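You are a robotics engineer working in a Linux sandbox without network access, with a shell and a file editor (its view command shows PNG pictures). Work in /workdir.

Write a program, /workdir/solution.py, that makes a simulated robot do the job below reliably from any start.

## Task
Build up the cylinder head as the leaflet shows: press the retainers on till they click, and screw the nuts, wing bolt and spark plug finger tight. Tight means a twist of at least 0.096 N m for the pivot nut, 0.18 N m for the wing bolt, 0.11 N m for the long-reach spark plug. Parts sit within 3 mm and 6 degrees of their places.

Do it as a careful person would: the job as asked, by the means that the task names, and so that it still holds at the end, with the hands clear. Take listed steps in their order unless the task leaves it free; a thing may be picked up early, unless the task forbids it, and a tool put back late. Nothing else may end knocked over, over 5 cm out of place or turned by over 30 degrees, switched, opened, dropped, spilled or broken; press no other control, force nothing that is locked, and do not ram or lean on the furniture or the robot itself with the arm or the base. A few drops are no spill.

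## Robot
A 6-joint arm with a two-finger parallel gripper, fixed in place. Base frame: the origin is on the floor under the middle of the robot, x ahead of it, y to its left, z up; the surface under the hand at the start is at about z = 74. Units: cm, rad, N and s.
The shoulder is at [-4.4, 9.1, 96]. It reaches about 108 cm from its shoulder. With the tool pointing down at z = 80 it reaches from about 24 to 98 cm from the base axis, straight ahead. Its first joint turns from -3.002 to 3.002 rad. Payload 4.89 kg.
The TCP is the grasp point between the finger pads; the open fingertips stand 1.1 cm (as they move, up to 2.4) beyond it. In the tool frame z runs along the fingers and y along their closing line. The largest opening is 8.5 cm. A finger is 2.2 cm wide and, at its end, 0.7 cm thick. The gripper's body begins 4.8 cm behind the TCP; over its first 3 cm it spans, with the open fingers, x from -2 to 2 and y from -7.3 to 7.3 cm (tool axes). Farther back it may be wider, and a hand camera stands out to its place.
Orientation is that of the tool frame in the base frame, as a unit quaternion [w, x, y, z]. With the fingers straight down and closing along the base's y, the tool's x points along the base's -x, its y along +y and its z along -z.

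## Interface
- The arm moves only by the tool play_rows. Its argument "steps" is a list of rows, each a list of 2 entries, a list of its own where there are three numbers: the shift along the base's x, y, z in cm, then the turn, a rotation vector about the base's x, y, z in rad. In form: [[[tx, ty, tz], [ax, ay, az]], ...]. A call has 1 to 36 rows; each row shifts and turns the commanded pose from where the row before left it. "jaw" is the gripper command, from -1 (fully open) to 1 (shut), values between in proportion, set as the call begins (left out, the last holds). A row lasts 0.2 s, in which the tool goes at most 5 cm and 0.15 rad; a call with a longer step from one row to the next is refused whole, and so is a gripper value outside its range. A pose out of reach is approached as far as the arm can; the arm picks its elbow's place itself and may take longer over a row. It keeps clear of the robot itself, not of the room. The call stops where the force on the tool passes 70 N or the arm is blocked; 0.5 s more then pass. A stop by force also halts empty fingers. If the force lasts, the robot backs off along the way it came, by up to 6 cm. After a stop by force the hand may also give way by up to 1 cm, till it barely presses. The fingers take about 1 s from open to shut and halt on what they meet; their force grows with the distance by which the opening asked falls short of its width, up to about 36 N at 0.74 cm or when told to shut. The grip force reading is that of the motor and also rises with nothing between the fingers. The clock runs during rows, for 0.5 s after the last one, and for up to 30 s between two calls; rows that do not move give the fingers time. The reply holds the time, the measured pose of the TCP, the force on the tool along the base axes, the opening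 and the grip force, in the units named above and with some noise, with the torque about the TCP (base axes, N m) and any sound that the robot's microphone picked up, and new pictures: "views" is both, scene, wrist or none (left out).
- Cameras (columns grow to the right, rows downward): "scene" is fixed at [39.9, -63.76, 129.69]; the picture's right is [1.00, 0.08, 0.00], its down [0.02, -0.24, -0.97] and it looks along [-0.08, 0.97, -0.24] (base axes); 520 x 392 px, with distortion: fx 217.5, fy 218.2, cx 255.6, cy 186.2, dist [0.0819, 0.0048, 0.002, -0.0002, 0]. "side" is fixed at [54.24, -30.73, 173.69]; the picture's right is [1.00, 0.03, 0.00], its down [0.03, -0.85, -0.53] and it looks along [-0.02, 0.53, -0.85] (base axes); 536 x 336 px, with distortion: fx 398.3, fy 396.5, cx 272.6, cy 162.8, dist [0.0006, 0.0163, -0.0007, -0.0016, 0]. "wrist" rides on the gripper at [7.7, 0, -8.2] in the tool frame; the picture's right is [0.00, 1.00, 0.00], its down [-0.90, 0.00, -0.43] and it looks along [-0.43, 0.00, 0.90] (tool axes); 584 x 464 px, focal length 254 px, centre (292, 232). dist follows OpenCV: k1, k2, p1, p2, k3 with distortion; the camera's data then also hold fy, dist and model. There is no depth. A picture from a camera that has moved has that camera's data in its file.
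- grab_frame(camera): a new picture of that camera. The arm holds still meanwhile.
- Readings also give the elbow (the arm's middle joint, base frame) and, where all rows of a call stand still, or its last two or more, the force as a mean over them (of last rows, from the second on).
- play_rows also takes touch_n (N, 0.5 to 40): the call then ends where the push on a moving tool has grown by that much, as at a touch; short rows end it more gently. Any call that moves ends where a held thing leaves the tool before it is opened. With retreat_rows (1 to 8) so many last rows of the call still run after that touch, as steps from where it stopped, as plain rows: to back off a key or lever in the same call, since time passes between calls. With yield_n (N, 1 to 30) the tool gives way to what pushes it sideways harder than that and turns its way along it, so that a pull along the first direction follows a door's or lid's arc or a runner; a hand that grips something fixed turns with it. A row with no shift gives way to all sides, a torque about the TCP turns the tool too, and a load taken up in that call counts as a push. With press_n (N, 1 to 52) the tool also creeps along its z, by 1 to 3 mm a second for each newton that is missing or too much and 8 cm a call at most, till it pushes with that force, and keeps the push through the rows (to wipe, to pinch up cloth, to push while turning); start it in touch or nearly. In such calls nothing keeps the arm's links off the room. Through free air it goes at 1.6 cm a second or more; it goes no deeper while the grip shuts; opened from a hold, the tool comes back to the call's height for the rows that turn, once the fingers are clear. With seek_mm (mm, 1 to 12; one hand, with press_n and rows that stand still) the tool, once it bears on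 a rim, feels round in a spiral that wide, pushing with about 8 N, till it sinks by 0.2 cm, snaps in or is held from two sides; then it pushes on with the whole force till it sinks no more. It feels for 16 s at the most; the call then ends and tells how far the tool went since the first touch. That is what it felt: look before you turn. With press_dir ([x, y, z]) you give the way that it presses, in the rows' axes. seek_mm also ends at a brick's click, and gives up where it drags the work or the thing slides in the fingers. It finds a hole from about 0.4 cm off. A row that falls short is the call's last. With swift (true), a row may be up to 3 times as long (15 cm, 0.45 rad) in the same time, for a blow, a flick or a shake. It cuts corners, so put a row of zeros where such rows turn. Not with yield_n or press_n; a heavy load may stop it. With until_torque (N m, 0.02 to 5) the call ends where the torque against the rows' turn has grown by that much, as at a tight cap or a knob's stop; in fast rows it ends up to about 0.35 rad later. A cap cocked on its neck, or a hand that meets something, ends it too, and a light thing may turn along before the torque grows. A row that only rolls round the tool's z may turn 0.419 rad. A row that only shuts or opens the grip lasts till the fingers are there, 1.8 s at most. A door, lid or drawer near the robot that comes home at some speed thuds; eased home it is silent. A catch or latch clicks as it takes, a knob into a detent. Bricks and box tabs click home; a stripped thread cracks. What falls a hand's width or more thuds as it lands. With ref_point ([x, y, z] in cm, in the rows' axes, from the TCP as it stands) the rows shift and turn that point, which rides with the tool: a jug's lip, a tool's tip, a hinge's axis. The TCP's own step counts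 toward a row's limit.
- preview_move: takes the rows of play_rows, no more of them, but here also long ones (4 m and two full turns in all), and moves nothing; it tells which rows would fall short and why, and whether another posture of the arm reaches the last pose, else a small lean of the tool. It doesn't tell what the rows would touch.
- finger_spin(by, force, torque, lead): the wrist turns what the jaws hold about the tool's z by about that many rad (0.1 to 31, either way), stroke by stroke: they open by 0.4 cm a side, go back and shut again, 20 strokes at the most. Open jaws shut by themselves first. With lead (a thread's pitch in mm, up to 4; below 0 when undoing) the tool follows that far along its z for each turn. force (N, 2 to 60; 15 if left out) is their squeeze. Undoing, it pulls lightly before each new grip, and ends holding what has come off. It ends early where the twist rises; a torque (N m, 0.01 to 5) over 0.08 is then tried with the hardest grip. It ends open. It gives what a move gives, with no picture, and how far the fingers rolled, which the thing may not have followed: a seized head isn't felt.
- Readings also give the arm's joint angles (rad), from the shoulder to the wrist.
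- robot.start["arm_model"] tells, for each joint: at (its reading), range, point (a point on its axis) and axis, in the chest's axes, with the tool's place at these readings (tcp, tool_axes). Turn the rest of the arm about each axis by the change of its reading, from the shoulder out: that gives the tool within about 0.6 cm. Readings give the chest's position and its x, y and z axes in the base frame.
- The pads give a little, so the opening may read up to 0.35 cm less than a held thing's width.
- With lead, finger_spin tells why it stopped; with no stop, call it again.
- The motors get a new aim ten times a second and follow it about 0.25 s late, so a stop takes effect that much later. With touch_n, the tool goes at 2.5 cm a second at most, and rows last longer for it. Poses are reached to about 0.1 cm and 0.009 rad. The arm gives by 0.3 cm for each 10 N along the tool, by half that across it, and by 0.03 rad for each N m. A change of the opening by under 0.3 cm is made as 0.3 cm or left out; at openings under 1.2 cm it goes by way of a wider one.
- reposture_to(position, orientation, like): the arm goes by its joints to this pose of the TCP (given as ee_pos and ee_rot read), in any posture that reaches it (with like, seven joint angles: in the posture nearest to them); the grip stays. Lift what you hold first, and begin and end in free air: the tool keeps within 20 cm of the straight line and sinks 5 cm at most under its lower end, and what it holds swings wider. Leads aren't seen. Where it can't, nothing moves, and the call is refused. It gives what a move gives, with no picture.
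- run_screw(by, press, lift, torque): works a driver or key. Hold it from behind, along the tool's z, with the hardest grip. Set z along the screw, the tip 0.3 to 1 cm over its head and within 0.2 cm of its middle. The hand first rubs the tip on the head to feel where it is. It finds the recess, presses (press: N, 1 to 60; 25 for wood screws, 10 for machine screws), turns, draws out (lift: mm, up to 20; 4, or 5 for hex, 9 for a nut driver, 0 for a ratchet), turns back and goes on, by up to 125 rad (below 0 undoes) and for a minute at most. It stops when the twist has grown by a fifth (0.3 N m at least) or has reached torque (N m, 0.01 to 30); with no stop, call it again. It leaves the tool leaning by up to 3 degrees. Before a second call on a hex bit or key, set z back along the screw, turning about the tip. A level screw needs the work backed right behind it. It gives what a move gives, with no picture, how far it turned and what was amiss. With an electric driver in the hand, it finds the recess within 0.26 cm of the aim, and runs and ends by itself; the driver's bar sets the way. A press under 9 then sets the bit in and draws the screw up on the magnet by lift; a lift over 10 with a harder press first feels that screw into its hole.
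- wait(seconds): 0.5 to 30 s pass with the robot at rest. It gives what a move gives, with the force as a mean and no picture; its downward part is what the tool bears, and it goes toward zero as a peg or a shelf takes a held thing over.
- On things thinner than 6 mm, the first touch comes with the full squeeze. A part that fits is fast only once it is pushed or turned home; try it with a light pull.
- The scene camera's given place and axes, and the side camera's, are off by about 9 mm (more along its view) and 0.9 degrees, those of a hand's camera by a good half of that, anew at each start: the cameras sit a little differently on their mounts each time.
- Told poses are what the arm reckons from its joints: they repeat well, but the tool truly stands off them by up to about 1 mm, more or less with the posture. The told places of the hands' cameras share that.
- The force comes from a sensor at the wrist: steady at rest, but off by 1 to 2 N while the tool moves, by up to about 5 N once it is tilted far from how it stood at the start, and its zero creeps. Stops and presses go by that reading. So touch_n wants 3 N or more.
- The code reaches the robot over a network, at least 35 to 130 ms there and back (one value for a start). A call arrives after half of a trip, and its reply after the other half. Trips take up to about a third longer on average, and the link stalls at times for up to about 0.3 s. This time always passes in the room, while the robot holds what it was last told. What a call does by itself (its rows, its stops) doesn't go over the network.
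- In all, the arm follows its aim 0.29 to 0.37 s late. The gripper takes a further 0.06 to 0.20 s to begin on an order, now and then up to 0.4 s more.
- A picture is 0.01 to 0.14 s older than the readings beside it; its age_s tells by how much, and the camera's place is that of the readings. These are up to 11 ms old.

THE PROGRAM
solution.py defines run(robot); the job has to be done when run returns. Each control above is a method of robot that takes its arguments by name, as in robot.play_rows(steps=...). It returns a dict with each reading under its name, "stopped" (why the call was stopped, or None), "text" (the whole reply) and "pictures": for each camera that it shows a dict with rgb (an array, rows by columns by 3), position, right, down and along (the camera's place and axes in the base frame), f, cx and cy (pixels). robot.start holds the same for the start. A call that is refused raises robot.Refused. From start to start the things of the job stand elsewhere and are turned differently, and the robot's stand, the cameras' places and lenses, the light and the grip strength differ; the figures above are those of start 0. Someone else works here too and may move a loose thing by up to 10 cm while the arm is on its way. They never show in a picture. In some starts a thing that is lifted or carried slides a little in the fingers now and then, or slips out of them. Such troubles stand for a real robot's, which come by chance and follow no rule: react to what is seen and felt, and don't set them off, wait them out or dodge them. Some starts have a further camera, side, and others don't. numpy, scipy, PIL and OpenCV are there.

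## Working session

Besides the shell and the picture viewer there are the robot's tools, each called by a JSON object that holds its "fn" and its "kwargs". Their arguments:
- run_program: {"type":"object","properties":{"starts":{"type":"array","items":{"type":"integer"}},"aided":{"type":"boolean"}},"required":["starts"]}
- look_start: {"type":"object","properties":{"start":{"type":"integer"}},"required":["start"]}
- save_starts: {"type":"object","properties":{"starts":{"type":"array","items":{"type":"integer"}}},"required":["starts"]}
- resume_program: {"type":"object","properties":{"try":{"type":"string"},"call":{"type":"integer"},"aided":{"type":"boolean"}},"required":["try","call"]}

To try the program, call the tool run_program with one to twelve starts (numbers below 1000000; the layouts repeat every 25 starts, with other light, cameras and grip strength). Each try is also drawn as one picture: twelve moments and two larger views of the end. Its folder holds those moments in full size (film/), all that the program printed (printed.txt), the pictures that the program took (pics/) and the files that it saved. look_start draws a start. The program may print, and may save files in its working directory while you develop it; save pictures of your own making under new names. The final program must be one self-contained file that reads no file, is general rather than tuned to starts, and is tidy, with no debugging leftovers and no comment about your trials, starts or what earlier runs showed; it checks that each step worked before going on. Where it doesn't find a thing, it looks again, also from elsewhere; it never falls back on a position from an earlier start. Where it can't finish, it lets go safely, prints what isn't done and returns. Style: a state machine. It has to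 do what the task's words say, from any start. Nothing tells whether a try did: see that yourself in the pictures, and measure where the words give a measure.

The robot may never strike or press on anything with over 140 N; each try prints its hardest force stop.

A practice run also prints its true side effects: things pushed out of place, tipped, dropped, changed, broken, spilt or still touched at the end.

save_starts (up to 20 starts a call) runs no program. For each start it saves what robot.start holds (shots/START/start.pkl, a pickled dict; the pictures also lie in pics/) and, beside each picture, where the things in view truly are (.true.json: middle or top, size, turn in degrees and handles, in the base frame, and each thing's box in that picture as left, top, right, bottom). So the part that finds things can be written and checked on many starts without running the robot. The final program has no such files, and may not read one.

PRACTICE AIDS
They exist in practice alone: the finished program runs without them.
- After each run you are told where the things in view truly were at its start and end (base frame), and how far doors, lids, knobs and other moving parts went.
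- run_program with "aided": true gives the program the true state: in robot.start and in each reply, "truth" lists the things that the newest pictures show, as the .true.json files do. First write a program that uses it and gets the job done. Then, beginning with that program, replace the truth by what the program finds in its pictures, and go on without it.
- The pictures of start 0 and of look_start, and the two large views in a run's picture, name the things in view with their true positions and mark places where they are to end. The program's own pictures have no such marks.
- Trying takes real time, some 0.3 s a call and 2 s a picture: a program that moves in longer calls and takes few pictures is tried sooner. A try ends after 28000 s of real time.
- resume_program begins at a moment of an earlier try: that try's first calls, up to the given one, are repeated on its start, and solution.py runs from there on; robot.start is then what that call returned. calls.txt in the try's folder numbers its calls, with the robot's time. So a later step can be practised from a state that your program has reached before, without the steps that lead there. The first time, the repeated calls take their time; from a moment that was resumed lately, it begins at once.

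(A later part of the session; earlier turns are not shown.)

```bash
cd /workdir; cat src/40_*
```

```text
# ---------------------------------------------------------------------------------------------
# Planning: clearance, routes, grasps and places
# ---------------------------------------------------------------------------------------------

ARM_RADIUS = 5.5
TRAVEL_MARGINS = (1.8, 1.0)
CARRY_HEIGHT = 4.3
DETOUR = 16.0
STEEPEST = 2.5
LEAST_ROOM = 0.2
BRUSHING = -0.35
APPROACH = 5.0
HOVER = 1.6
RETREAT = 3.5
LET_GO = 0.4
EASY = 2.5


class Hold:
    """A way to take a part: a point between the pads and the closing line (None: any across its
    axis), both in the part's frame, the width there, how far the fingertips go past the point,
    their least height over the part's underside, and the posture from which it is fitted so."""

    def __init__(self, point, closing, width, depth=1.2, floor=0.15, fits=None):
        self.point, self.closing = np.array(point, float), closing
        self.width, self.depth, self.floor, self.fits = width, depth, floor, fits


HOLDS = {
    "spring": [Hold((0, 0, 1.8), None, 2.3, 0.75, fits="upright"), Hold((0, 0, 1.2), None, 2.3)],
    "retainer": [Hold((0, 0, 0.7), None, 2.35, 0.45, fits="upright"), Hold((0, 0, 0.6), None, 2.35)],
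    "nut": [Hold((0, 0, 0.7), heading(turn * DEG), 1.7, 0.5, fits="upright") for turn in (30, 90, 150)]
           + [Hold((0, 0, 0.6), None, 1.96)],
    "rod": [Hold((0, 0, 9.7), None, 0.6, 1.0, fits="upright"),
            Hold((0, 0, 8.8), None, 0.6, floor=0.05, fits="lying"), Hold((0, 0, 5.25), None, 0.6, floor=0.05)],
    "rocker": [Hold((0, 0, 0.8), (0, 1, 0), 1.9, 0.55, fits="upright"),
               Hold((0, 0, 0.7), (0, 1, 0), 1.9), Hold((0, 0, 0.7), (0, 0, 1), 1.35),
               Hold((0.05, 0, 0.7), (1, 0, 0), 6.35)],
    "gasket": [Hold((x, 0, 0.15), (1, 0, 0), 0.7, 0.25, -0.1, "upright") for x in (-5.03, 5.03)],
    "cover": [Hold((0, 0, 7.5), (1, 0, 0), 3.35, 0.65, fits="upright"),
              Hold((0, 0, 7.5), (0, 1, 0), 4.6, 0.65, fits="upright")],
    "bolt": [Hold((0, 0, 9.3), (1, 0, 0), 3.6, 0.8, fits="upright"),
             Hold((0, 0, 9.15), (1, 0, 0), 3.6, floor=0.1, fits="lying"),
             Hold((0, 0, 5.7), None, 0.6, floor=0.1, fits="lying"),
             Hold((0, 0, 6.4), None, 0.6, floor=0.1), Hold((0, 0, 4.0), None, 0.6, floor=0.1)],
    "plug": [Hold((0, 0, 6.6), None, 1.15, 1.0, fits="upright"), Hold((0, 0, 6.0), None, 1.2, fits="lying"),
             Hold((0, 0, 5.5), None, 1.2), Hold((0, 0, 3.4), None, 2.4), Hold((0, 0, 0.7), None, 1.4),
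             Hold((0, 0, 4.05), (0, 0, 1), 8.1)],
}


class Grasp:
    def __init__(self, pose, hold, opening, cost):
        self.pose, self.hold, self.opening, self.cost = pose, hold, opening, cost

    @property
    def release(self):
        """The opening that lets go of the part."""
        return min(self.hold.width + 0.7, MAX_OPENING)

    def centred(self, held):
        """The part's pose in the tool frame once the pads have closed on it."""
        if self.hold.closing is None:
            turn = swing(held[:3, 2], unit(held[:3, 2] * [1, 0, 1]))
        else:
            closing = held[:3, :3] @ self.hold.closing
            turn = swing(closing, np.sign(closing * [0, 1, 0]))
        point = apply(held, self.hold.point)
        return shifted(turned(held, turn, point), point * [0, -1, 0])


class Place:
    """Where a part is put: its pose at rest, the turn about the vertical after which it fits as
    well, and how far above the pose it clears everything, has to find its way in, and may stop."""

    def __init__(self, name, pose, period, clear, entry, slack):
        self.name, self.pose = name, pose
        self.clear, self.entry, self.slack = clear, entry, slack
        self.poses = [turned(pose, yaw * UP, pose[:3, 3]) for yaw in np.arange(0, 2 * np.pi - 0.01, period)]


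class Planner:
    def __init__(self, arm, bench):
        self.arm, self.bench = arm, bench
        self.kinematics = arm.kinematics

    def clearance(self, poses, opening, skip=(), load=None):
        """For each tool pose the room round the robot and the points it carries (tool frame);
        far below zero if the arm does not reach it."""
        poses = np.asarray(poses).reshape(-1, 4, 4)
        balls = [finger_balls(opening), BODY_BALLS]
        if load is not None:
            balls.append(np.c_[load, np.zeros(len(load))])
        balls = np.vstack(balls)
        fine, _, _, links = self.kinematics.solve(poses)
        room = np.full(len(poses), -99.0)
        if fine.any():
            points = np.concatenate([apply_each(poses[fine], balls[:, :3]), links[fine]], 1)
            radii = np.r_[balls[:, 3], np.full(links.shape[1], ARM_RADIUS)]
            over_table = points[..., 2] - self.bench.table + np.where(radii == 0, 0.6, 0)
            room[fine] = (np.minimum(self.bench.distance(points, skip), over_table) - radii).min(1)
        return room

    def room(self, poses, opening, skip, offsets, least=LEAST_ROOM):
        """For each tool pose the least room on the way to it, given as (rise, retreat) offsets."""
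        room = np.full(len(poses), 99.0)
        for rise, retreat in offsets:
            alive = np.flatnonzero(room > least)
            if not len(alive):
                break
            way = [shifted(poses[k], rise * UP - retreat * poses[k][:3, 2]) for k in alive]
            room[alive] = np.minimum(room[alive], self.clearance(way, opening, skip))
        return room

    def sweep(self, a, b, track, step):
        """Poses from a to b over a track of points, with the wrist rolling the way that it can."""
        _, first, last, _ = self.kinematics.solve([a, b])
        (tilt_a, yaw_a), (tilt_b, yaw_b) = tilt_and_yaw(a), tilt_and_yaw(b)
        natural = (first[1] - first[0]) - (last[1] - last[0])
        turn, tilt = natural + wrap(yaw_b - yaw_a - natural), tilt_b - tilt_a
        points = np.vstack([a[:3, 3], *track, b[:3, 3]])
        lengths = np.r_[0, np.cumsum(np.linalg.norm(np.diff(points, axis=0), axis=1) + 1e-6)]
        count = max(1, lengths[-1] / step, (abs(turn) + np.linalg.norm(tilt)) / 0.1)
        shares = np.linspace(0, 1, int(np.ceil(count)) + 1)
        points = np.transpose([np.interp(shares * lengths[-1], lengths, axis) for axis in points.T])
        bearings = np.arctan2(points[:, 1], points[:, 0]) - azimuth(points[0])
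        yaws = yaw_a + bearings + shares * (turn - bearings[-1])
        return np.array([frame(rot(tilt_a + share * tilt) @ hand(yaw), point)
                         for share, yaw, point in zip(shares, yaws, points)])

    def tracks(self, a, b):
        """Tracks from a to b: straight, bent toward the robot, and round the head from all sides."""
        start, goal = a[:3, 3], b[:3, 3]
        yield []
        for pull in (8, 18):
            yield [end - pull * heading(azimuth(end)) for end in (start, goal)]
        for head in self.bench.all("head"):
            centre = np.r_[head.middle[:2], start[2]]
            first, radius = azimuth(start - centre), np.linalg.norm(start - centre)
            for bearing in azimuth(head.pose[:3, 0]) + np.arange(8) * np.pi / 4:
                yield [centre + (radius + share * (DETOUR - radius)) * heading(first + share * wrap(bearing - first))
                       for share in np.linspace(0.2, 1, 5)]

    def raised(self, poses, margin, opening, skip, load):
        """The poses, lifted so far that they pass over all things; None if the arm can't do that."""
        poses, blocked = poses.copy(), np.arange(len(poses))
        for _ in range(30):
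            room = self.clearance(poses[blocked], opening, skip, load)
            blocked = blocked[room < margin]
            if not len(blocked) or room.min() < -90:
                break
            poses[blocked, 2, 3] += 1.2
        if len(blocked):
            return None
        heights = maximum_filter1d(poses[:, 2, 3], 3) if load is not None else poses[:, 2, 3]
        apart = np.linalg.norm(poses[:, None, :2, 3] - poses[:, :2, 3], axis=2)
        poses[:, 2, 3] = (heights - STEEPEST * np.maximum(apart - 2, 0)).max(1)
        return poses if self.kinematics.solve(poses)[0].all() else None

    def fall_risk(self, poses, load):
        """How much harm it would do if the load slipped somewhere on the way."""
        points = apply_each(poses, load)
        below = points.mean(1) * [1, 1, 0] + (self.bench.table + 5) * UP
        over_head = self.bench.head.distance(below) < np.ptp(load[:, :2], axis=0).min() / 2 + 1.5
        harm = 1 + 0.15 * (points[..., 2].min(1) - self.bench.table) + 8 * over_head
        return np.linalg.norm(np.diff(poses[:, :3, 3], axis=0), axis=1) @ harm[1:]

    def route(self, goal, opening, skip=(), load=None):
        """Rows' poses from where the arm is to the goal. A load is carried low, and beside the head
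        for as long as can be."""
        start = self.arm.pose
        step = 4.0 if load is None else 2.5
        tight = np.minimum(LEAST_ROOM, self.clearance([start, goal], opening, skip, load) - 0.1).clip(-1)
        for margin in TRAVEL_MARGINS:
            ways = []
            for track in self.tracks(start, goal):
                poses = self.sweep(start, goal, track, step)
                if load is not None:
                    lowest = apply_each(poses, load)[..., 2].min(1)
                    poses[1:-1, 2, 3] += self.bench.table + CARRY_HEIGHT - lowest[1:-1]
                poses = self.raised(poses, margin, opening, skip, load)
                if poses is not None and all(
                        self.clearance(line(end, corner, 1.5), opening, skip, load).min() >= least
                        for end, corner, least in zip((start, goal), poses[[0, -1]], tight)):
                    ways.append(poses)
                    if load is None:
                        break
            if ways:
                way = ways[0] if load is None else min(ways, key=lambda poses: self.fall_risk(poses, load))
                corners = [start, *way[:1].repeat(1 + (way[0, 2, 3] > start[2, 3]), 0), *way[1:]]
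                corners += [way[-1], goal] if way[-1, 2, 3] > goal[2, 3] else []
                return [pose for a, b in zip(corners, corners[1:]) for pose in line(a, b, step + 0.5, 0.145)]
        raise Setback("there is no free way for the arm")

    def viewpoint(self, point, yaw, opening):
        """A tool pose with the camera at the point, or as near to that as there is room."""
        changes = itertools.product(range(0, 40, 3), (0, 3, 7, 12), (0, 30, -30, 70, -70))
        for pull, rise, turn in sorted(changes, key=lambda k: k[0] + k[1] + abs(k[2]) / 6):
            rotation = hand(yaw + turn * DEG)
            origin = point - rotation @ CAMERA_PLACE
            pose = frame(rotation, origin + rise * UP - pull * heading(azimuth(origin)))
            if self.clearance([pose], opening)[0] > 2.5:
                return pose
        raise Setback("there is no room to look from")

    def grasp_pose(self, part, hold, rotation, opening):
        """The tool pose that has the hold's point between the pads, as deep as is allowed."""
        point = apply(part.pose, hold.point)
        across, closing, along = rotation.T
        sideways = -0.6 * np.clip(across[2] / 0.7, -1, 1) if part.kind in SHAFTS else 0.0
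        overhang = (PAD_HALF_WIDTH * abs(across[2]) + sideways * across[2]
                    + (opening / 2 + PAD_THICKNESS) * abs(closing[2]))
        floor = max(part.bottom + hold.floor, self.bench.table + 0.05)
        depth = min(hold.depth, (point[2] - floor - overhang) / -along[2])
        if depth < 0.08:
            return None
        return frame(rotation, point - sideways * across - (fingertip(hold.width) - depth) * along)

    def grasp_options(self, part, direct, spares):
        """All grasps that suit the part's shape, whatever stands round it."""
        lies = part.on_its_side
        posture = "lying" if lies else "upright" if part.upright else "upset"
        for rank, hold in enumerate(HOLDS[part.kind]):
            if hold.fits != posture and (direct or hold.fits is not None):
                continue
            if hold.closing is not None:
                closing = part.pose[:3, :3] @ hold.closing
                yaws = azimuth(closing) + np.array([-90, 90]) * DEG
                if abs(closing[2]) > 0.35:
                    continue
            elif lies:
                yaws = azimuth(part.pose[:3, 2]) + np.array([0, np.pi])
            else:
                yaws = np.arange(24) * 15 * DEG
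            if direct and lies:
                yaws, tilts = [azimuth(part.pose[:3, 2])], [(45, 0), (38, 0), (52, 0)]
            elif direct:
                tilts = [(0, 0)]
            else:
                rolls = (0, 12, -12, 22, -22, 32, -32) if lies and hold.closing is None else (0,)
                tilts = itertools.product((0, 12, -12, 24, -24, 36, -36), rolls)
            for (lean, roll), yaw, spare in itertools.product(tilts, yaws, spares):
                opening = min(hold.width + spare, MAX_OPENING)
                pose = self.grasp_pose(part, hold, hand(yaw, lean * DEG, roll * DEG), opening)
                if pose is not None:
                    awkward = (abs(lean - 45 * (direct and lies)) + 2 * abs(roll)) / 15
                    awkward += 3 * sum(len(line(pose, failed, 0.5)) < 3 for failed in part.failed_grasps)
                    yield Grasp(pose, hold, opening, awkward + 0.2 * rank * (not direct) + (spare < 1))

    def grasps(self, part, direct, least=LEAST_ROOM):
        """The grasps that have room, best first. A direct one lets the part be fitted from it."""
        options = list(self.grasp_options(part, direct, (1.6, 0.8) if least > 0 else (0.55,)))
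        skip = [part] + (self.bench.all("stand") if part.kind == "gasket" else [])
        found = []
        for opening in {grasp.opening for grasp in options}:
            group = [grasp for grasp in options if grasp.opening == opening]
            poses = [grasp.pose for grasp in group]
            room = self.room(poses, opening, skip, [(0, 0), (1.5, 0), (3, 0), (APPROACH, 0)], least)
            for grasp, spare, roll in zip(group, room, self.kinematics.solve(poses)[2]):
                if spare > least:
                    grasp.cost += 4 * max(0, 0.7 - spare)
                    found.append((grasp.cost + 0.15 * abs(roll - self.arm.roll), grasp))
        return [grasp for _, grasp in sorted(found, key=lambda entry: entry[0])]

    def easy_grasps(self, part):
        return [grasp for grasp in self.grasps(part, True)[:12] if grasp.cost < EASY]

    def placements(self, part, grasp, held, place):
        """The poses of the part in the place that leave the hand room, the best first."""
        tools = [pose @ inverse(held) for pose in place.poses]
        way = [(0, 0), (0, RETREAT / 2), (0, RETREAT), (place.clear / 2, 0), (place.clear + HOVER, 0)]
        room = self.room(tools, grasp.release, [part], way)
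        cost = 4 * np.maximum(0, 0.8 - room) + 0.3 * abs(self.kinematics.solve(tools)[2])
        return [place.poses[k] for k in np.argsort(cost) if room[k] > LEAST_ROOM]

    def choose(self, part, grasps, places):
        """The first of the places that one of the grasps can bring the part to, and that grasp."""
        for place in places:
            for grasp in grasps:
                if self.placements(part, grasp, inverse(grasp.pose) @ part.pose, place):
                    return grasp, place
        return None

    def free_spots(self, radius, near):
        """Points on the table, in easy reach and among the things on it, with room round them."""
        grid = apply(self.bench.head.pose, [(x, y, 0) for x in range(-30, 16, 3) for y in range(-45, 24, 3)])
        grid = grid[[cv2.pointPolygonTest(self.bench.area, tuple(point[:2]), True) > 1 for point in grid]]
        room = self.bench.distance(grid + 0.5 * UP, limit=radius + 8) - radius
        cost = np.linalg.norm(grid - near, axis=1) - 4 * room + 2 * abs(np.hypot(*grid.T[:2]) - 62).clip(12)
        spots = []
        for point in grid[np.argsort(cost)][room[np.argsort(cost)] > 2]:
            if all(np.linalg.norm(point - spot) > 6 for spot in spots):
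                spots.append(point)
        return spots[:5]

    def rests(self, part):
        """Places on the table where the part can be put down the right way up."""
        rests = [level(0, 0, 0)]
        if part.kind in SHAFTS:
            rolls = [np.sign(part.roll) * 90 * DEG] * (part.kind == "bolt") + [part.roll]
            rests = [lying(part.kind, roll) for roll in rolls]
        spots = self.free_spots(part.shape.radius, part.middle)
        for rest, spot, turn in itertools.product(rests, spots, range(0, 360, 30)):
            centred = shifted(rest, -apply(rest, part.shape.middle) * [1, 1, 0])
            yaw = azimuth(self.bench.head.pose[:3, 0]) + turn * DEG
            yield Place("table", level(*(spot + LET_GO * UP), yaw) @ centred, 2 * np.pi, 2.0, 0.6, 1.0)

    def choose_rest(self, part, grasps, goals):
        """A grasp and a place on the table from where the part can be brought to one of the goals."""
        former = part.pose
        for place in self.rests(part):
            found = self.choose(part, grasps, [place])
            if found:
                part.pose = shifted(place.pose, -LET_GO * UP)
                handy = self.choose(part, self.easy_grasps(part), goals)
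                part.pose = former
                if handy:
                    return found
        return None
```

```bash
cd /workdir; cat src/60_*
```

```text
# ---------------------------------------------------------------------------------------------
# The job
# ---------------------------------------------------------------------------------------------

TABLE_GUESS = 74.0
ANY_WAY = 15 * DEG
STROKE_END = 2.7
# Where a part is tried, along the fingers' closing line and across it, till it finds its way in.
PROBES = [(0, 0), (0, 0.16), (0, -0.16), (0.14, 0), (-0.14, 0), (0, 0.33), (0, -0.33),
          (0.16, 0.2), (-0.16, -0.2), (0.16, -0.2), (-0.16, 0.2), (0, 0.5), (0, -0.5)]
MOST_SETBACKS = 12


class Step:
    """A part and its place on the head. Its foot clears everything at 'clear', has to find its way
    in at 'entry', comes to rest at 'rests' (or up to 'slack' higher) and is home at 'ends'."""

    def __init__(self, kind, at, clear, entry, rests, slack, ends, period=ANY_WAY):
        self.kind, self.at, self.period = kind, at, period
        self.clear, self.entry, self.rests, self.slack, self.ends = clear, entry, rests, slack, ends


STEPS = (
    [Step("spring", (VALVE_X, y), STUD_TOP, 13.5, 10.03, 0.6, 10.03) for y in SIDES]
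    + [Step("retainer", (VALVE_X, y), STUD_TOP, 13.5, 12.2, 0.6, 12.13) for y in SIDES]
    + [Step("rod", (SOCKET_X, y), STUD_TOP, 10.6, 3.45, 1.0, 3.45) for y in SIDES]
    + [Step("rocker", (0, y), STUD_TOP, STUD_TOP, 13.6, 0.6, 13.6, FULL) for y in SIDES]
    + [Step("nut", (0, y), STUD_TOP, STUD_TOP, 15.65, 0.5, 15.0) for y in SIDES]
    + [Step("gasket", (0, 0), 16.3, 11.0, 10.9, 0.5, 10.03, np.pi),
       Step("cover", (0, 0), 16.3, 10.9, 10.3, 0.28, 10.3, np.pi),
       Step("bolt", (0, 0), 18.4, 18.4, 11.4, 0.4, 10.75),
       Step("plug", PLUG_HOLE, 8.5, 8.5, 7.15, 0.6, 6.55)])
NAMES = {"spring": "valve spring", "retainer": "spring retainer", "rod": "push rod", "rocker": "rocker arm",
         "nut": "pivot nut", "gasket": "cover gasket", "cover": "rocker cover", "bolt": "wing bolt",
         "plug": "spark plug"}
LARGE = ("head", "rack", "cover", "gasket")


class Wrench:
    """How the fingers turn a threaded part: their tips' height over the table, their opening
    between strokes, the turn of a stroke, the most strokes, the twist to end at, the turn after
    which they fit the part again, their tilt, and how far they follow the part down per stroke."""

    def __init__(self, tips, opening, stroke, strokes, twist, period=ANY_WAY, tilt=0.0, sink=0.0):
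        self.tips, self.opening, self.period, self.tilt, self.sink = tips, opening, period, tilt, sink
        self.stroke, self.strokes, self.twist = stroke, strokes, twist


# The plug is run down by its insulator and tightened by its hexagon, which is close to the cover.
WRENCHES = {
    "nut": [Wrench(15.3, 2.8, 300 * DEG, 13, 0.22, 60 * DEG)],
    "bolt": [Wrench(19.62, 4.6, 180 * DEG, 19, 0.34, np.pi, sink=0.06)],
    "plug": [Wrench(12.75, 2.1, 305 * DEG, 7, 0.07), Wrench(9.5, 3.2, 56 * DEG, 6, 0.25, tilt=12 * DEG)],
}

# Where the camera looks down from, in the head's frame, and how the hand is turned there.
SURVEY_HEIGHT = 30.0
INSPECTION_HEIGHT = 26.0
SURVEY_SPOTS = ([(x, y, 0) for x, row in ((-25, (15, -15, -40)), (-5, (-40, -15, 15)), (12, (15, -15, -40)))
                 for y in row]
                + [(10, -50, 90), (10, -28, 90), (10, -8, 90), (10, 18, -90),
                   (-15, 18, -90), (-15, -8, -90), (-15, -28, -90), (-15, -48, 90)])
WORK_AREA = ((-3, -15, 0), 52)


class State(enum.Enum):
    ORIENT = enum.auto()
    SURVEY = enum.auto()
    CHOOSE = enum.auto()
    SEARCH = enum.auto()
    LOOK = enum.auto()
    FETCH = enum.auto()
    PUT = enum.auto()
    FASTEN = enum.auto()
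    CHECK = enum.auto()
    RECOVER = enum.auto()
    SET_DOWN = enum.auto()
    FINISH = enum.auto()
    DONE = enum.auto()


class Job:
    """The state machine. Each state is the method of its name, and gives the next state."""

    def __init__(self, robot):
        self.arm = Arm(robot)
        self.bench = Bench(TABLE_GUESS)
        self.planner = Planner(self.arm, self.bench)
        self.eyes = Eyes(self.arm, self.bench)
        self.steps = list(STEPS)
        self.views = []
        self.part = self.grasp = self.place = self.held = self.lost = None
        self.fast = False
        self.setback, self.setbacks = None, 0
        self.resume = State.ORIENT

    def run(self):
        state = State.ORIENT
        while state is not State.DONE:
            try:
                state = getattr(self, state.name.lower())()
            except Setback as setback:
                self.setback, self.setbacks = setback, self.setbacks + 1
                state = State.RECOVER if self.setbacks < MOST_SETBACKS + 3 else State.FINISH

    # ----- Moving and looking -----

    def travel(self, goal, opening=MAX_OPENING):
        self.arm.play(self.planner.route(goal, opening), rest=1, jaw=self.arm.jaw(opening))

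    def carry(self, goal):
        load = apply(self.held, self.part.points())
        self.arm.play(self.planner.route(goal, self.arm.width, [self.part], load), rest=1)

    def look_from(self, pose, opening=MAX_OPENING):
        self.travel(pose, opening)
        return self.eyes.snap()

    def look_down(self, point, yaw, opening=MAX_OPENING):
        return self.look_from(self.planner.viewpoint(point, yaw, opening), opening)

    def tour(self, origin, spots):
        yaw = azimuth(origin[:3, 0])
        return [self.look_down(apply(origin, (x, y, SURVEY_HEIGHT)), yaw + turn * DEG) for x, y, turn in spots]

    def look_round(self, point, rolls):
        """Views with the hand straight over a point and the camera on several sides of it."""
        straight = self.arm.kinematics.solve([frame(hand(0), point)])[2][0]
        rolls = sorted(rolls, reverse=self.arm.roll > 0)
        return [self.look_from(frame(hand(straight - roll * DEG), point)) for roll in rolls]

    def missing(self):
        """The kinds of the things that the job needs and whose places are not known."""
        needed = collections.Counter([step.kind for step in STEPS] + ["head", "rack"])
        return list((needed - collections.Counter(thing.kind for thing in self.bench.things)).elements())

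    def take_stock(self, views, centre, half, fallen):
        """Adds to the bench the missing things that the views show."""
        bench, eyes = self.bench, self.eyes
        eyes.find([kind for kind in self.missing() if kind in LARGE], views, centre, half, 0.35, fallen)
        if bench.all("gasket") and not bench.all("stand"):
            bench.things.append(Thing("stand", shifted(bench.all("gasket")[0].pose, -STAND_HEIGHT * UP)))
        for kind in SHAFTS:
            for place in self.rack_holes(kind):
                if kind in self.missing():
                    eyes.find_at(Thing(kind, place.pose), views)
        eyes.find([kind for kind in self.missing() if kind not in LARGE], views, centre, half, 0.18, fallen)

    def feel_table(self):
        """Touches the table lightly, as pictures leave its height open by a centimetre or so.
        Two spots have to agree, for something may have been put down on one of them."""
        rises = []
        for spot in self.planner.free_spots(2.0, self.arm.pose[:3, 3]):
            touching = frame(hand(azimuth(spot)), spot + fingertip(1.0) * UP)
            self.travel(shifted(touching, 7 * UP), 1.0)
            if self.arm.feel(shifted(touching, (min(rises, default=2.2) + 0.8) * UP), 0.4):
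                self.arm.slide(APPROACH * UP)
                continue
            if self.arm.feel(shifted(touching, -3 * UP)):
                rises.append(self.arm.pose[2, 3] - touching[2, 3])
            self.arm.slide(APPROACH * UP)
            lowest = sorted(rises)[:2]
            if len(lowest) == 2 and lowest[1] - lowest[0] < 0.2:
                self.eyes.raise_bench(np.mean(lowest))
                return
        raise Setback("the table is not where the pictures show it")

    # ----- Places -----

    def seat(self):
        """The place of the present step's part."""
        step = self.steps[0]
        pose = self.bench.head.pose @ level(*step.at, step.rests)
        if step.kind == "bolt":
            pose[:2, 3] = apply(self.bench.all("cover")[0].pose, (0, 0, 8))[:2]
        return Place("seat", pose, step.period, step.clear - step.rests, step.entry - step.rests, step.slack)

    def rack_holes(self, kind):
        """The rack's free holes for a part of that kind."""
        foot = 1.1 if kind == "plug" else 0.0
        poses = [rack.pose @ level(*at, foot) for rack in self.bench.all("rack") for at in RACK_HOLES.get(kind, ())]
        return [Place("rack", pose, ANY_WAY, 3 - foot, 3 - foot, 0.8) for pose in poses
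                if all(gap(pose, other.pose) > 0.6 or not other.upright for other in self.bench.all(kind))]

    def plan(self):
        """Chooses a grasp, and where to bring the part with it: to its seat if that can be done,
        else into the rack or to a spot on the table from where it can."""
        planner, part = self.planner, self.part
        goals = [self.seat()] + ([] if part.upright else self.rack_holes(part.kind))
        found = (planner.choose(part, planner.easy_grasps(part), goals)
                 or planner.choose_rest(part, planner.grasps(part, False), goals)
                 or planner.choose(part, planner.grasps(part, True), goals)
                 or planner.choose_rest(part, planner.grasps(part, False, BRUSHING), goals))
        if found is None:
            raise Setback(f"the {NAMES[part.kind]} cannot be taken where it is")
        self.grasp, self.place = found

    # ----- States -----

    def orient(self):
        """Looks over the bench from high up till it has found the head and the leaflet behind it."""
        arm, bench, eyes = self.arm, self.bench, self.eyes
        first, height = azimuth(arm.pose[:3, 3]), max(arm.pose[2, 3], TABLE_GUESS + 38)
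        further = sorted(np.arange(-60, 61, 30) * DEG, key=lambda bearing: abs(bearing - first))
        self.views = [eyes.snap()]
        for bearing in [first] + further[1:]:
            side = -DEG if bearing > 0 else DEG
            self.views += [self.look_from(frame(hand(bearing + side * yaw),
                                                radius * heading(bearing + side * aside) + height * UP))
                           for radius, aside, yaw in ((55, 0, 0), (70, 10, 60))]
            bench.things = []
            bench.table = calibrate(eyes.camera, self.views) or TABLE_GUESS
            if (eyes.find(["head"], self.views, 65 * heading(bearing), 50, 0.4)
                    and eyes.find(["leaflet"], self.views, bench.head.middle, 60, 0.7)):
                head, leaflet = bench.things
                head.pose = max((head.pose @ level(0, 0, 0, k * np.pi / 2) for k in range(4)),
                                key=lambda pose: pose[:3, 0] @ leaflet.pose[:3, 0])
                return State.SURVEY
        raise Setback("the cylinder head was not found")

    def survey(self):
        """Looks at the whole work area, learns how the camera sits, and finds all things."""
        bench, eyes = self.bench, self.eyes
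        head, leaflet = bench.things
        views = self.tour(head.pose, SURVEY_SPOTS)
        close = self.look_round(apply(head.pose, (0, 0, STUD_TOP + 6)), (-135, -45, 45, 135))
        table = calibrate(eyes.camera, self.views + views + close) or bench.table
        leaflet.pose, bench.table = shifted(leaflet.pose, (table - bench.table) * UP), table
        eyes.settle(leaflet, eyes.best_views(leaflet, self.views + views), 1.0)
        self.views, bench.things = [], [leaflet]
        self.take_stock(views + close, apply(head.pose, WORK_AREA[0]), WORK_AREA[1], False)
        if not bench.all("head"):
            raise Setback("the cylinder head was not found")
        eyes.settle(bench.head, close, 0.1)
        bench.outline_area()
        self.feel_table()
        self.resume, self.setbacks = State.CHOOSE, 0
        return State.SEARCH if self.missing() else State.CHOOSE

    def choose(self):
        """Takes the nearest part for the leaflet's next step."""
        self.resume = State.CHOOSE
        if not self.steps:
            return State.FINISH
        parts = self.bench.loose(self.steps[0].kind)
        if not parts:
            return State.SEARCH
        self.bench.unseen = []
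        if self.part not in parts:
            self.part = min(parts, key=lambda part: gap(part.pose, self.bench.head.pose))
        return State.LOOK

    def search(self):
        """Looks for what is missing round where it was last, or else over the whole work area."""
        head = self.bench.head.pose
        if self.lost is None:
            origin = head @ level(*(6 * heading(2.4 * self.setbacks)))
            self.take_stock(self.tour(origin, SURVEY_SPOTS), apply(head, WORK_AREA[0]), WORK_AREA[1], True)
            if not self.bench.loose(self.steps[0].kind):
                raise Setback(f"the {NAMES[self.steps[0].kind]} was not found")
            return State.CHOOSE
        origin, self.lost = frame(head[:3, :3], (*self.lost[:2], self.bench.table)), None
        views = self.tour(origin, [(-8, 6, -45), (-8, -6, 45), (2, -9, 90), (2, 9, -90)])
        self.take_stock(views, origin[:3, 3], 24, True)
        return State.CHOOSE

    def lose(self, point):
        self.bench.things.remove(self.part)
        self.bench.unseen = [Thing("unseen", self.bench.head.pose, Shape(
            [prism(oblong(6, 6.5), 0, STUD_TOP + 1.3 * self.part.shape.radius)]))]
        self.part, self.held, self.lost = None, None, point
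        return State.SEARCH

    def look(self):
        """Looks from above whether the part is still where it was."""
        part = self.part
        point = np.r_[part.middle[:2], part.top + 15 + 0.8 * part.shape.radius]
        self.views = [self.look_down(point, azimuth(point))]
        return State.FETCH if self.eyes.confirm(part, self.views) else self.lose(part.middle)

    def fetch(self):
        """Looks at the part from close by till the hand stands right for it, grips it and lifts it."""
        arm, part = self.arm, self.part
        while True:
            self.plan()
            ready = shifted(self.grasp.pose, APPROACH * UP)
            if len(self.views) > 3 or len(self.views) > 1 and len(line(arm.pose, ready, 0.7)) <= 2:
                break
            self.views.append(self.look_from(ready, self.grasp.opening))
            if not self.eyes.confirm(part, self.views):
                return self.lose(part.middle)
        grasp = self.grasp
        self.travel(ready, grasp.opening)
        if arm.feel(shifted(grasp.pose, UP), 0.4) or arm.feel(grasp.pose, 0.15):
            if arm.pose[2, 3] > grasp.pose[2, 3] + 0.25:
                part.failed_grasps.append(grasp.pose)
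                raise Setback(f"the fingers met something beside the {NAMES[part.kind]}")
            arm.slide(0.12 * UP)
        arm.set_jaws(0)
        if not max(0.2, grasp.hold.width - 0.8) < arm.width < grasp.hold.width + 0.5:
            part.failed_grasps.append(grasp.pose)
            raise Setback(f"the fingers did not close on the {NAMES[part.kind]}")
        self.held = grasp.centred(inverse(arm.pose) @ part.pose)
        if arm.slide(4 * UP, 0.5, touch_n=15):
            self.held = None
            raise Setback(f"the {NAMES[part.kind]} is caught")
        return State.PUT

    def put(self):
        """Carries the part over its place, lowers it in, and lets go unless it is to be turned."""
        arm, part, place = self.arm, self.part, self.place
        poses = self.planner.placements(part, self.grasp, self.held, place)
        if not poses:
            raise Setback(f"there is no room to put the {NAMES[part.kind]} down")
        self.carry(shifted(poses[0], (place.clear + HOVER) * UP) @ inverse(self.held))
        arm.sounds = []
        self.insert(poses[0])
        part.pose, self.held, self.setback = poses[0], None, None
        if place.name == "table":
            part.pose = shifted(part.pose, -LET_GO * UP)
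        if not (place.name == "seat" and part.kind in ("nut", "plug") and self.grasp.hold.fits == "upright"):
            arm.set_jaws(self.grasp.release)
            arm.slide(-RETREAT * arm.pose[:3, 2], 0.7)
        if self.setbacks >= MOST_SETBACKS:
            return State.FINISH
        return State.FASTEN if place.name == "seat" else State.LOOK

    def insert(self, pose):
        """Lowers the held part to the pose; where it meets a rim, tries again a little aside."""
        arm, height = self.arm, self.place.entry
        self.held = self.eyes.in_hand(self.part, self.held, self.grasp.hold, isinstance(self.setback, Missed))
        axes = rot(azimuth(arm.pose[:3, 1]) * UP)
        for along, across in PROBES:
            tool = shifted(pose, axes @ (along, across, 0)) @ inverse(self.held)
            for rise, step in ((height + 0.7, 0.4), (height + 0.3, 0.2), (-0.6, 0.12)):
                if arm.feel(shifted(tool, rise * UP), step):
                    break
            if arm.width < 0.15:
                raise Slip("the part slipped out of the fingers")
            height = (arm.pose @ self.held)[2, 3] - pose[2, 3]
            if height < self.place.slack:
                return
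            arm.slide(0.9 * UP, 0.3)
        raise Missed(f"the {NAMES[self.part.kind]} did not go into its place")

    def fasten(self):
        """Presses a retainer home, or screws a threaded part down."""
        self.resume, self.fast = State.CHECK, False
        if self.part.kind == "retainer":
            self.fast = self.press()
        elif self.part.kind in WRENCHES:
            for wrench in WRENCHES[self.part.kind]:
                tight = self.screw(wrench)
            self.fast = tight
        else:
            self.fast = True
        return State.CHECK

    def press(self):
        """Pushes the retainer down its stem with the fingertips. Tells whether it clicked."""
        arm = self.arm
        top = self.part.pose[:3, 3] + 1.07 * UP
        touching = frame(hand(tilt_and_yaw(arm.pose)[1]), top + fingertip(1.1) * UP)
        arm.set_jaws(1.1)
        arm.go(shifted(touching, 1.2 * UP))
        unloaded = arm.force[2]
        arm.feel(shifted(touching, -0.5 * UP))
        while (not arm.heard("snap") and abs(arm.force[2] - unloaded) < 52
               and arm.pose[2, 3] > touching[2, 3] - 0.8):
            arm.slide(-0.25 * UP, 0.13, rest=2)
        arm.slide(6 * UP, 0.7)
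        return arm.heard("snap")

    def wrench_pose(self, wrench):
        """The tool pose at which a stroke begins."""
        pose = self.part.pose
        tips = np.r_[pose[:2, 3], self.bench.table + wrench.tips]
        if wrench.tilt:
            rotation = hand(azimuth(self.bench.head.pose[:3, 1]) + wrench.stroke / 2, -wrench.tilt)
            return frame(rotation, tips + 0.55 * UP - 1.9 * rotation[:, 2])
        origin = tips + fingertip(2.0) * UP
        yaws = azimuth(pose[:3, 0]) + np.arange(0, FULL, wrench.period)
        poses = [frame(hand(yaw), origin) for yaw in yaws]
        rolls = self.arm.kinematics.solve(poses)[2]
        return poses[np.argmin(abs(rolls - (STROKE_END - wrench.stroke)) + 9 * (abs(rolls) > STROKE_END))]

    def screw(self, wrench):
        """Turns the part in strokes. Tells whether it took the wrench's twist."""
        arm, name = self.arm, NAMES[self.part.kind]
        last = self.wrench_pose(wrench)
        rise = max(0, self.part.pose[2, 3] - self.bench.table - self.steps[0].ends) if wrench.sink else 0
        start = shifted(last, rise * UP)
        if arm.opening > 0:
            self.travel(shifted(start, 6 * UP), wrench.opening)
            if arm.feel(shifted(start, UP), 0.3) or arm.feel(start, 0.2):
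                raise Setback(f"the fingers did not get round the {name}")
        unloaded = arm.twist(4)
        tight = False
        for _ in range(wrench.strokes):
            arm.set_jaws(0)
            if arm.width < 0.2:
                raise Setback(f"the {name} is not on its thread")
            tight = self.wind(wrench, wrench.stroke if wrench.tilt else STROKE_END - arm.roll, unloaded)
            arm.set_jaws(wrench.opening)
            if tight:
                break
            rise = max(0, rise - wrench.sink)
            start = shifted(last, rise * UP)
            arm.turn(-wrench.stroke, self.pivot(wrench), 0.14 if wrench.tilt else 0.4)
            arm.go(start if wrench.tilt else frame(hand(tilt_and_yaw(arm.pose)[1]), start[:3, 3]))
        arm.slide(6 * UP, 0.8)
        return tight

    def pivot(self, wrench):
        return self.part.pose[:3, 3] if wrench.tilt else self.arm.pose[:3, 3]

    def wind(self, wrench, angle, unloaded):
        """One stroke: quickly till the part resists, then bit by bit. Tells whether it is tight."""
        arm, end, careful, twist = self.arm, self.arm.roll + angle, 0, 0.0
        while end - arm.roll > 0.08:
            if not careful:
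                step = 0.05 if wrench.tilt else 0.3
                careful = 6 * arm.turn(end - arm.roll, self.pivot(wrench), step, until_torque=0.06)
                continue
            arm.turn(0.035 if twist > wrench.twist / 2 else 0.06, self.pivot(wrench), 0.1)
            before, twist = twist, arm.torque - unloaded
            if min(before, twist) > wrench.twist:
                return True
            careful -= twist < 0.05
        return False

    def check(self):
        """Looks whether the part sits where it should."""
        part, step, name = self.part, self.steps[0], NAMES[self.part.kind]
        goal = shifted(part.pose, (self.bench.table + step.ends - part.pose[2, 3]) * UP)
        point = np.r_[part.middle[:2], self.bench.table + INSPECTION_HEIGHT]
        views = self.look_round(point, (-90, 0) if part.kind == "plug" else (-115, 0, 115))
        turns = (0, *TWINS.get(part.kind, ())) if part.kind in (*WRENCHES, "rocker") else (0,)
        starts = [goal @ level(0, 0, rise, turn * DEG) for turn in turns for rise in (0, 0.6)]
        if self.eyes.inspect(part, views, starts) < 0.25:
            return self.lose(part.middle)
        offset = part.middle - apply(goal, part.shape.middle)
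        turn = rotvec(part.pose[:3, :3] @ goal[:3, :3].T) * [1, 1, part.kind not in WRENCHES]
        in_line = np.hypot(*offset[:2]) < 0.3 and np.linalg.norm(turn) < 5 * DEG
        if in_line and part.kind in (*WRENCHES, "retainer") and not (self.fast and offset[2] < 0.4):
            part.pose, self.resume = shifted(part.pose, -offset * [1, 1, 0]), State.FASTEN
            raise Setback(f"the {name} is not fast")
        if not in_line or offset[2] > 0.3:
            self.resume = State.CHOOSE
            raise Setback(f"the {name} does not sit right")
        if part.kind != "cover":
            part.pose = goal
        part.fitted, self.setbacks = True, 0
        self.steps.pop(0)
        return State.CHOOSE

    def recover(self):
        """Gets the hand clear after a setback, and takes the step up again."""
        arm = self.arm
        if self.held is None:
            arm.set_jaws(max(arm.opening, arm.width + 0.8))
            arm.slide(APPROACH * UP, 0.7)
            return self.resume if self.setbacks < MOST_SETBACKS else State.FINISH
        pose = arm.pose @ self.held
        if isinstance(self.setback, Slip):
            self.held, self.resume = None, State.CHOOSE
            arm.slide(3 * UP)
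            if self.setbacks >= MOST_SETBACKS:
                return State.FINISH
            if self.place.name == "seat" and gap(pose, self.place.pose) < 1.2:
                self.part.pose, self.fast = self.place.pose, False
                return State.CHECK
            return self.lose(apply(pose, self.part.shape.middle))
        arm.slide(max(2.0, self.place.pose[2, 3] + self.place.clear + HOVER - pose[2, 3]) * UP, 0.5)
        return State.PUT if self.setbacks % 2 and self.setbacks < MOST_SETBACKS else State.SET_DOWN

    def set_down(self):
        """Chooses a spot on the table for a part that is to be taken afresh."""
        self.part.pose = self.arm.pose @ self.held
        for place in self.planner.rests(self.part):
            if self.planner.placements(self.part, self.grasp, self.held, place):
                self.place = place
                break
        return State.PUT

    def finish(self):
        """Takes the hand clear, and tells what is not done."""
        if self.steps:
            print(f"Not done, as {self.setback}:", ", ".join(NAMES[step.kind] for step in self.steps))
        try:
            self.arm.slide(max(0, self.bench.table + 34 - self.arm.pose[2, 3]) * UP, 2.0)
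        except Setback:
            pass
        return State.DONE


def run(robot):
    Job(robot).run()
```

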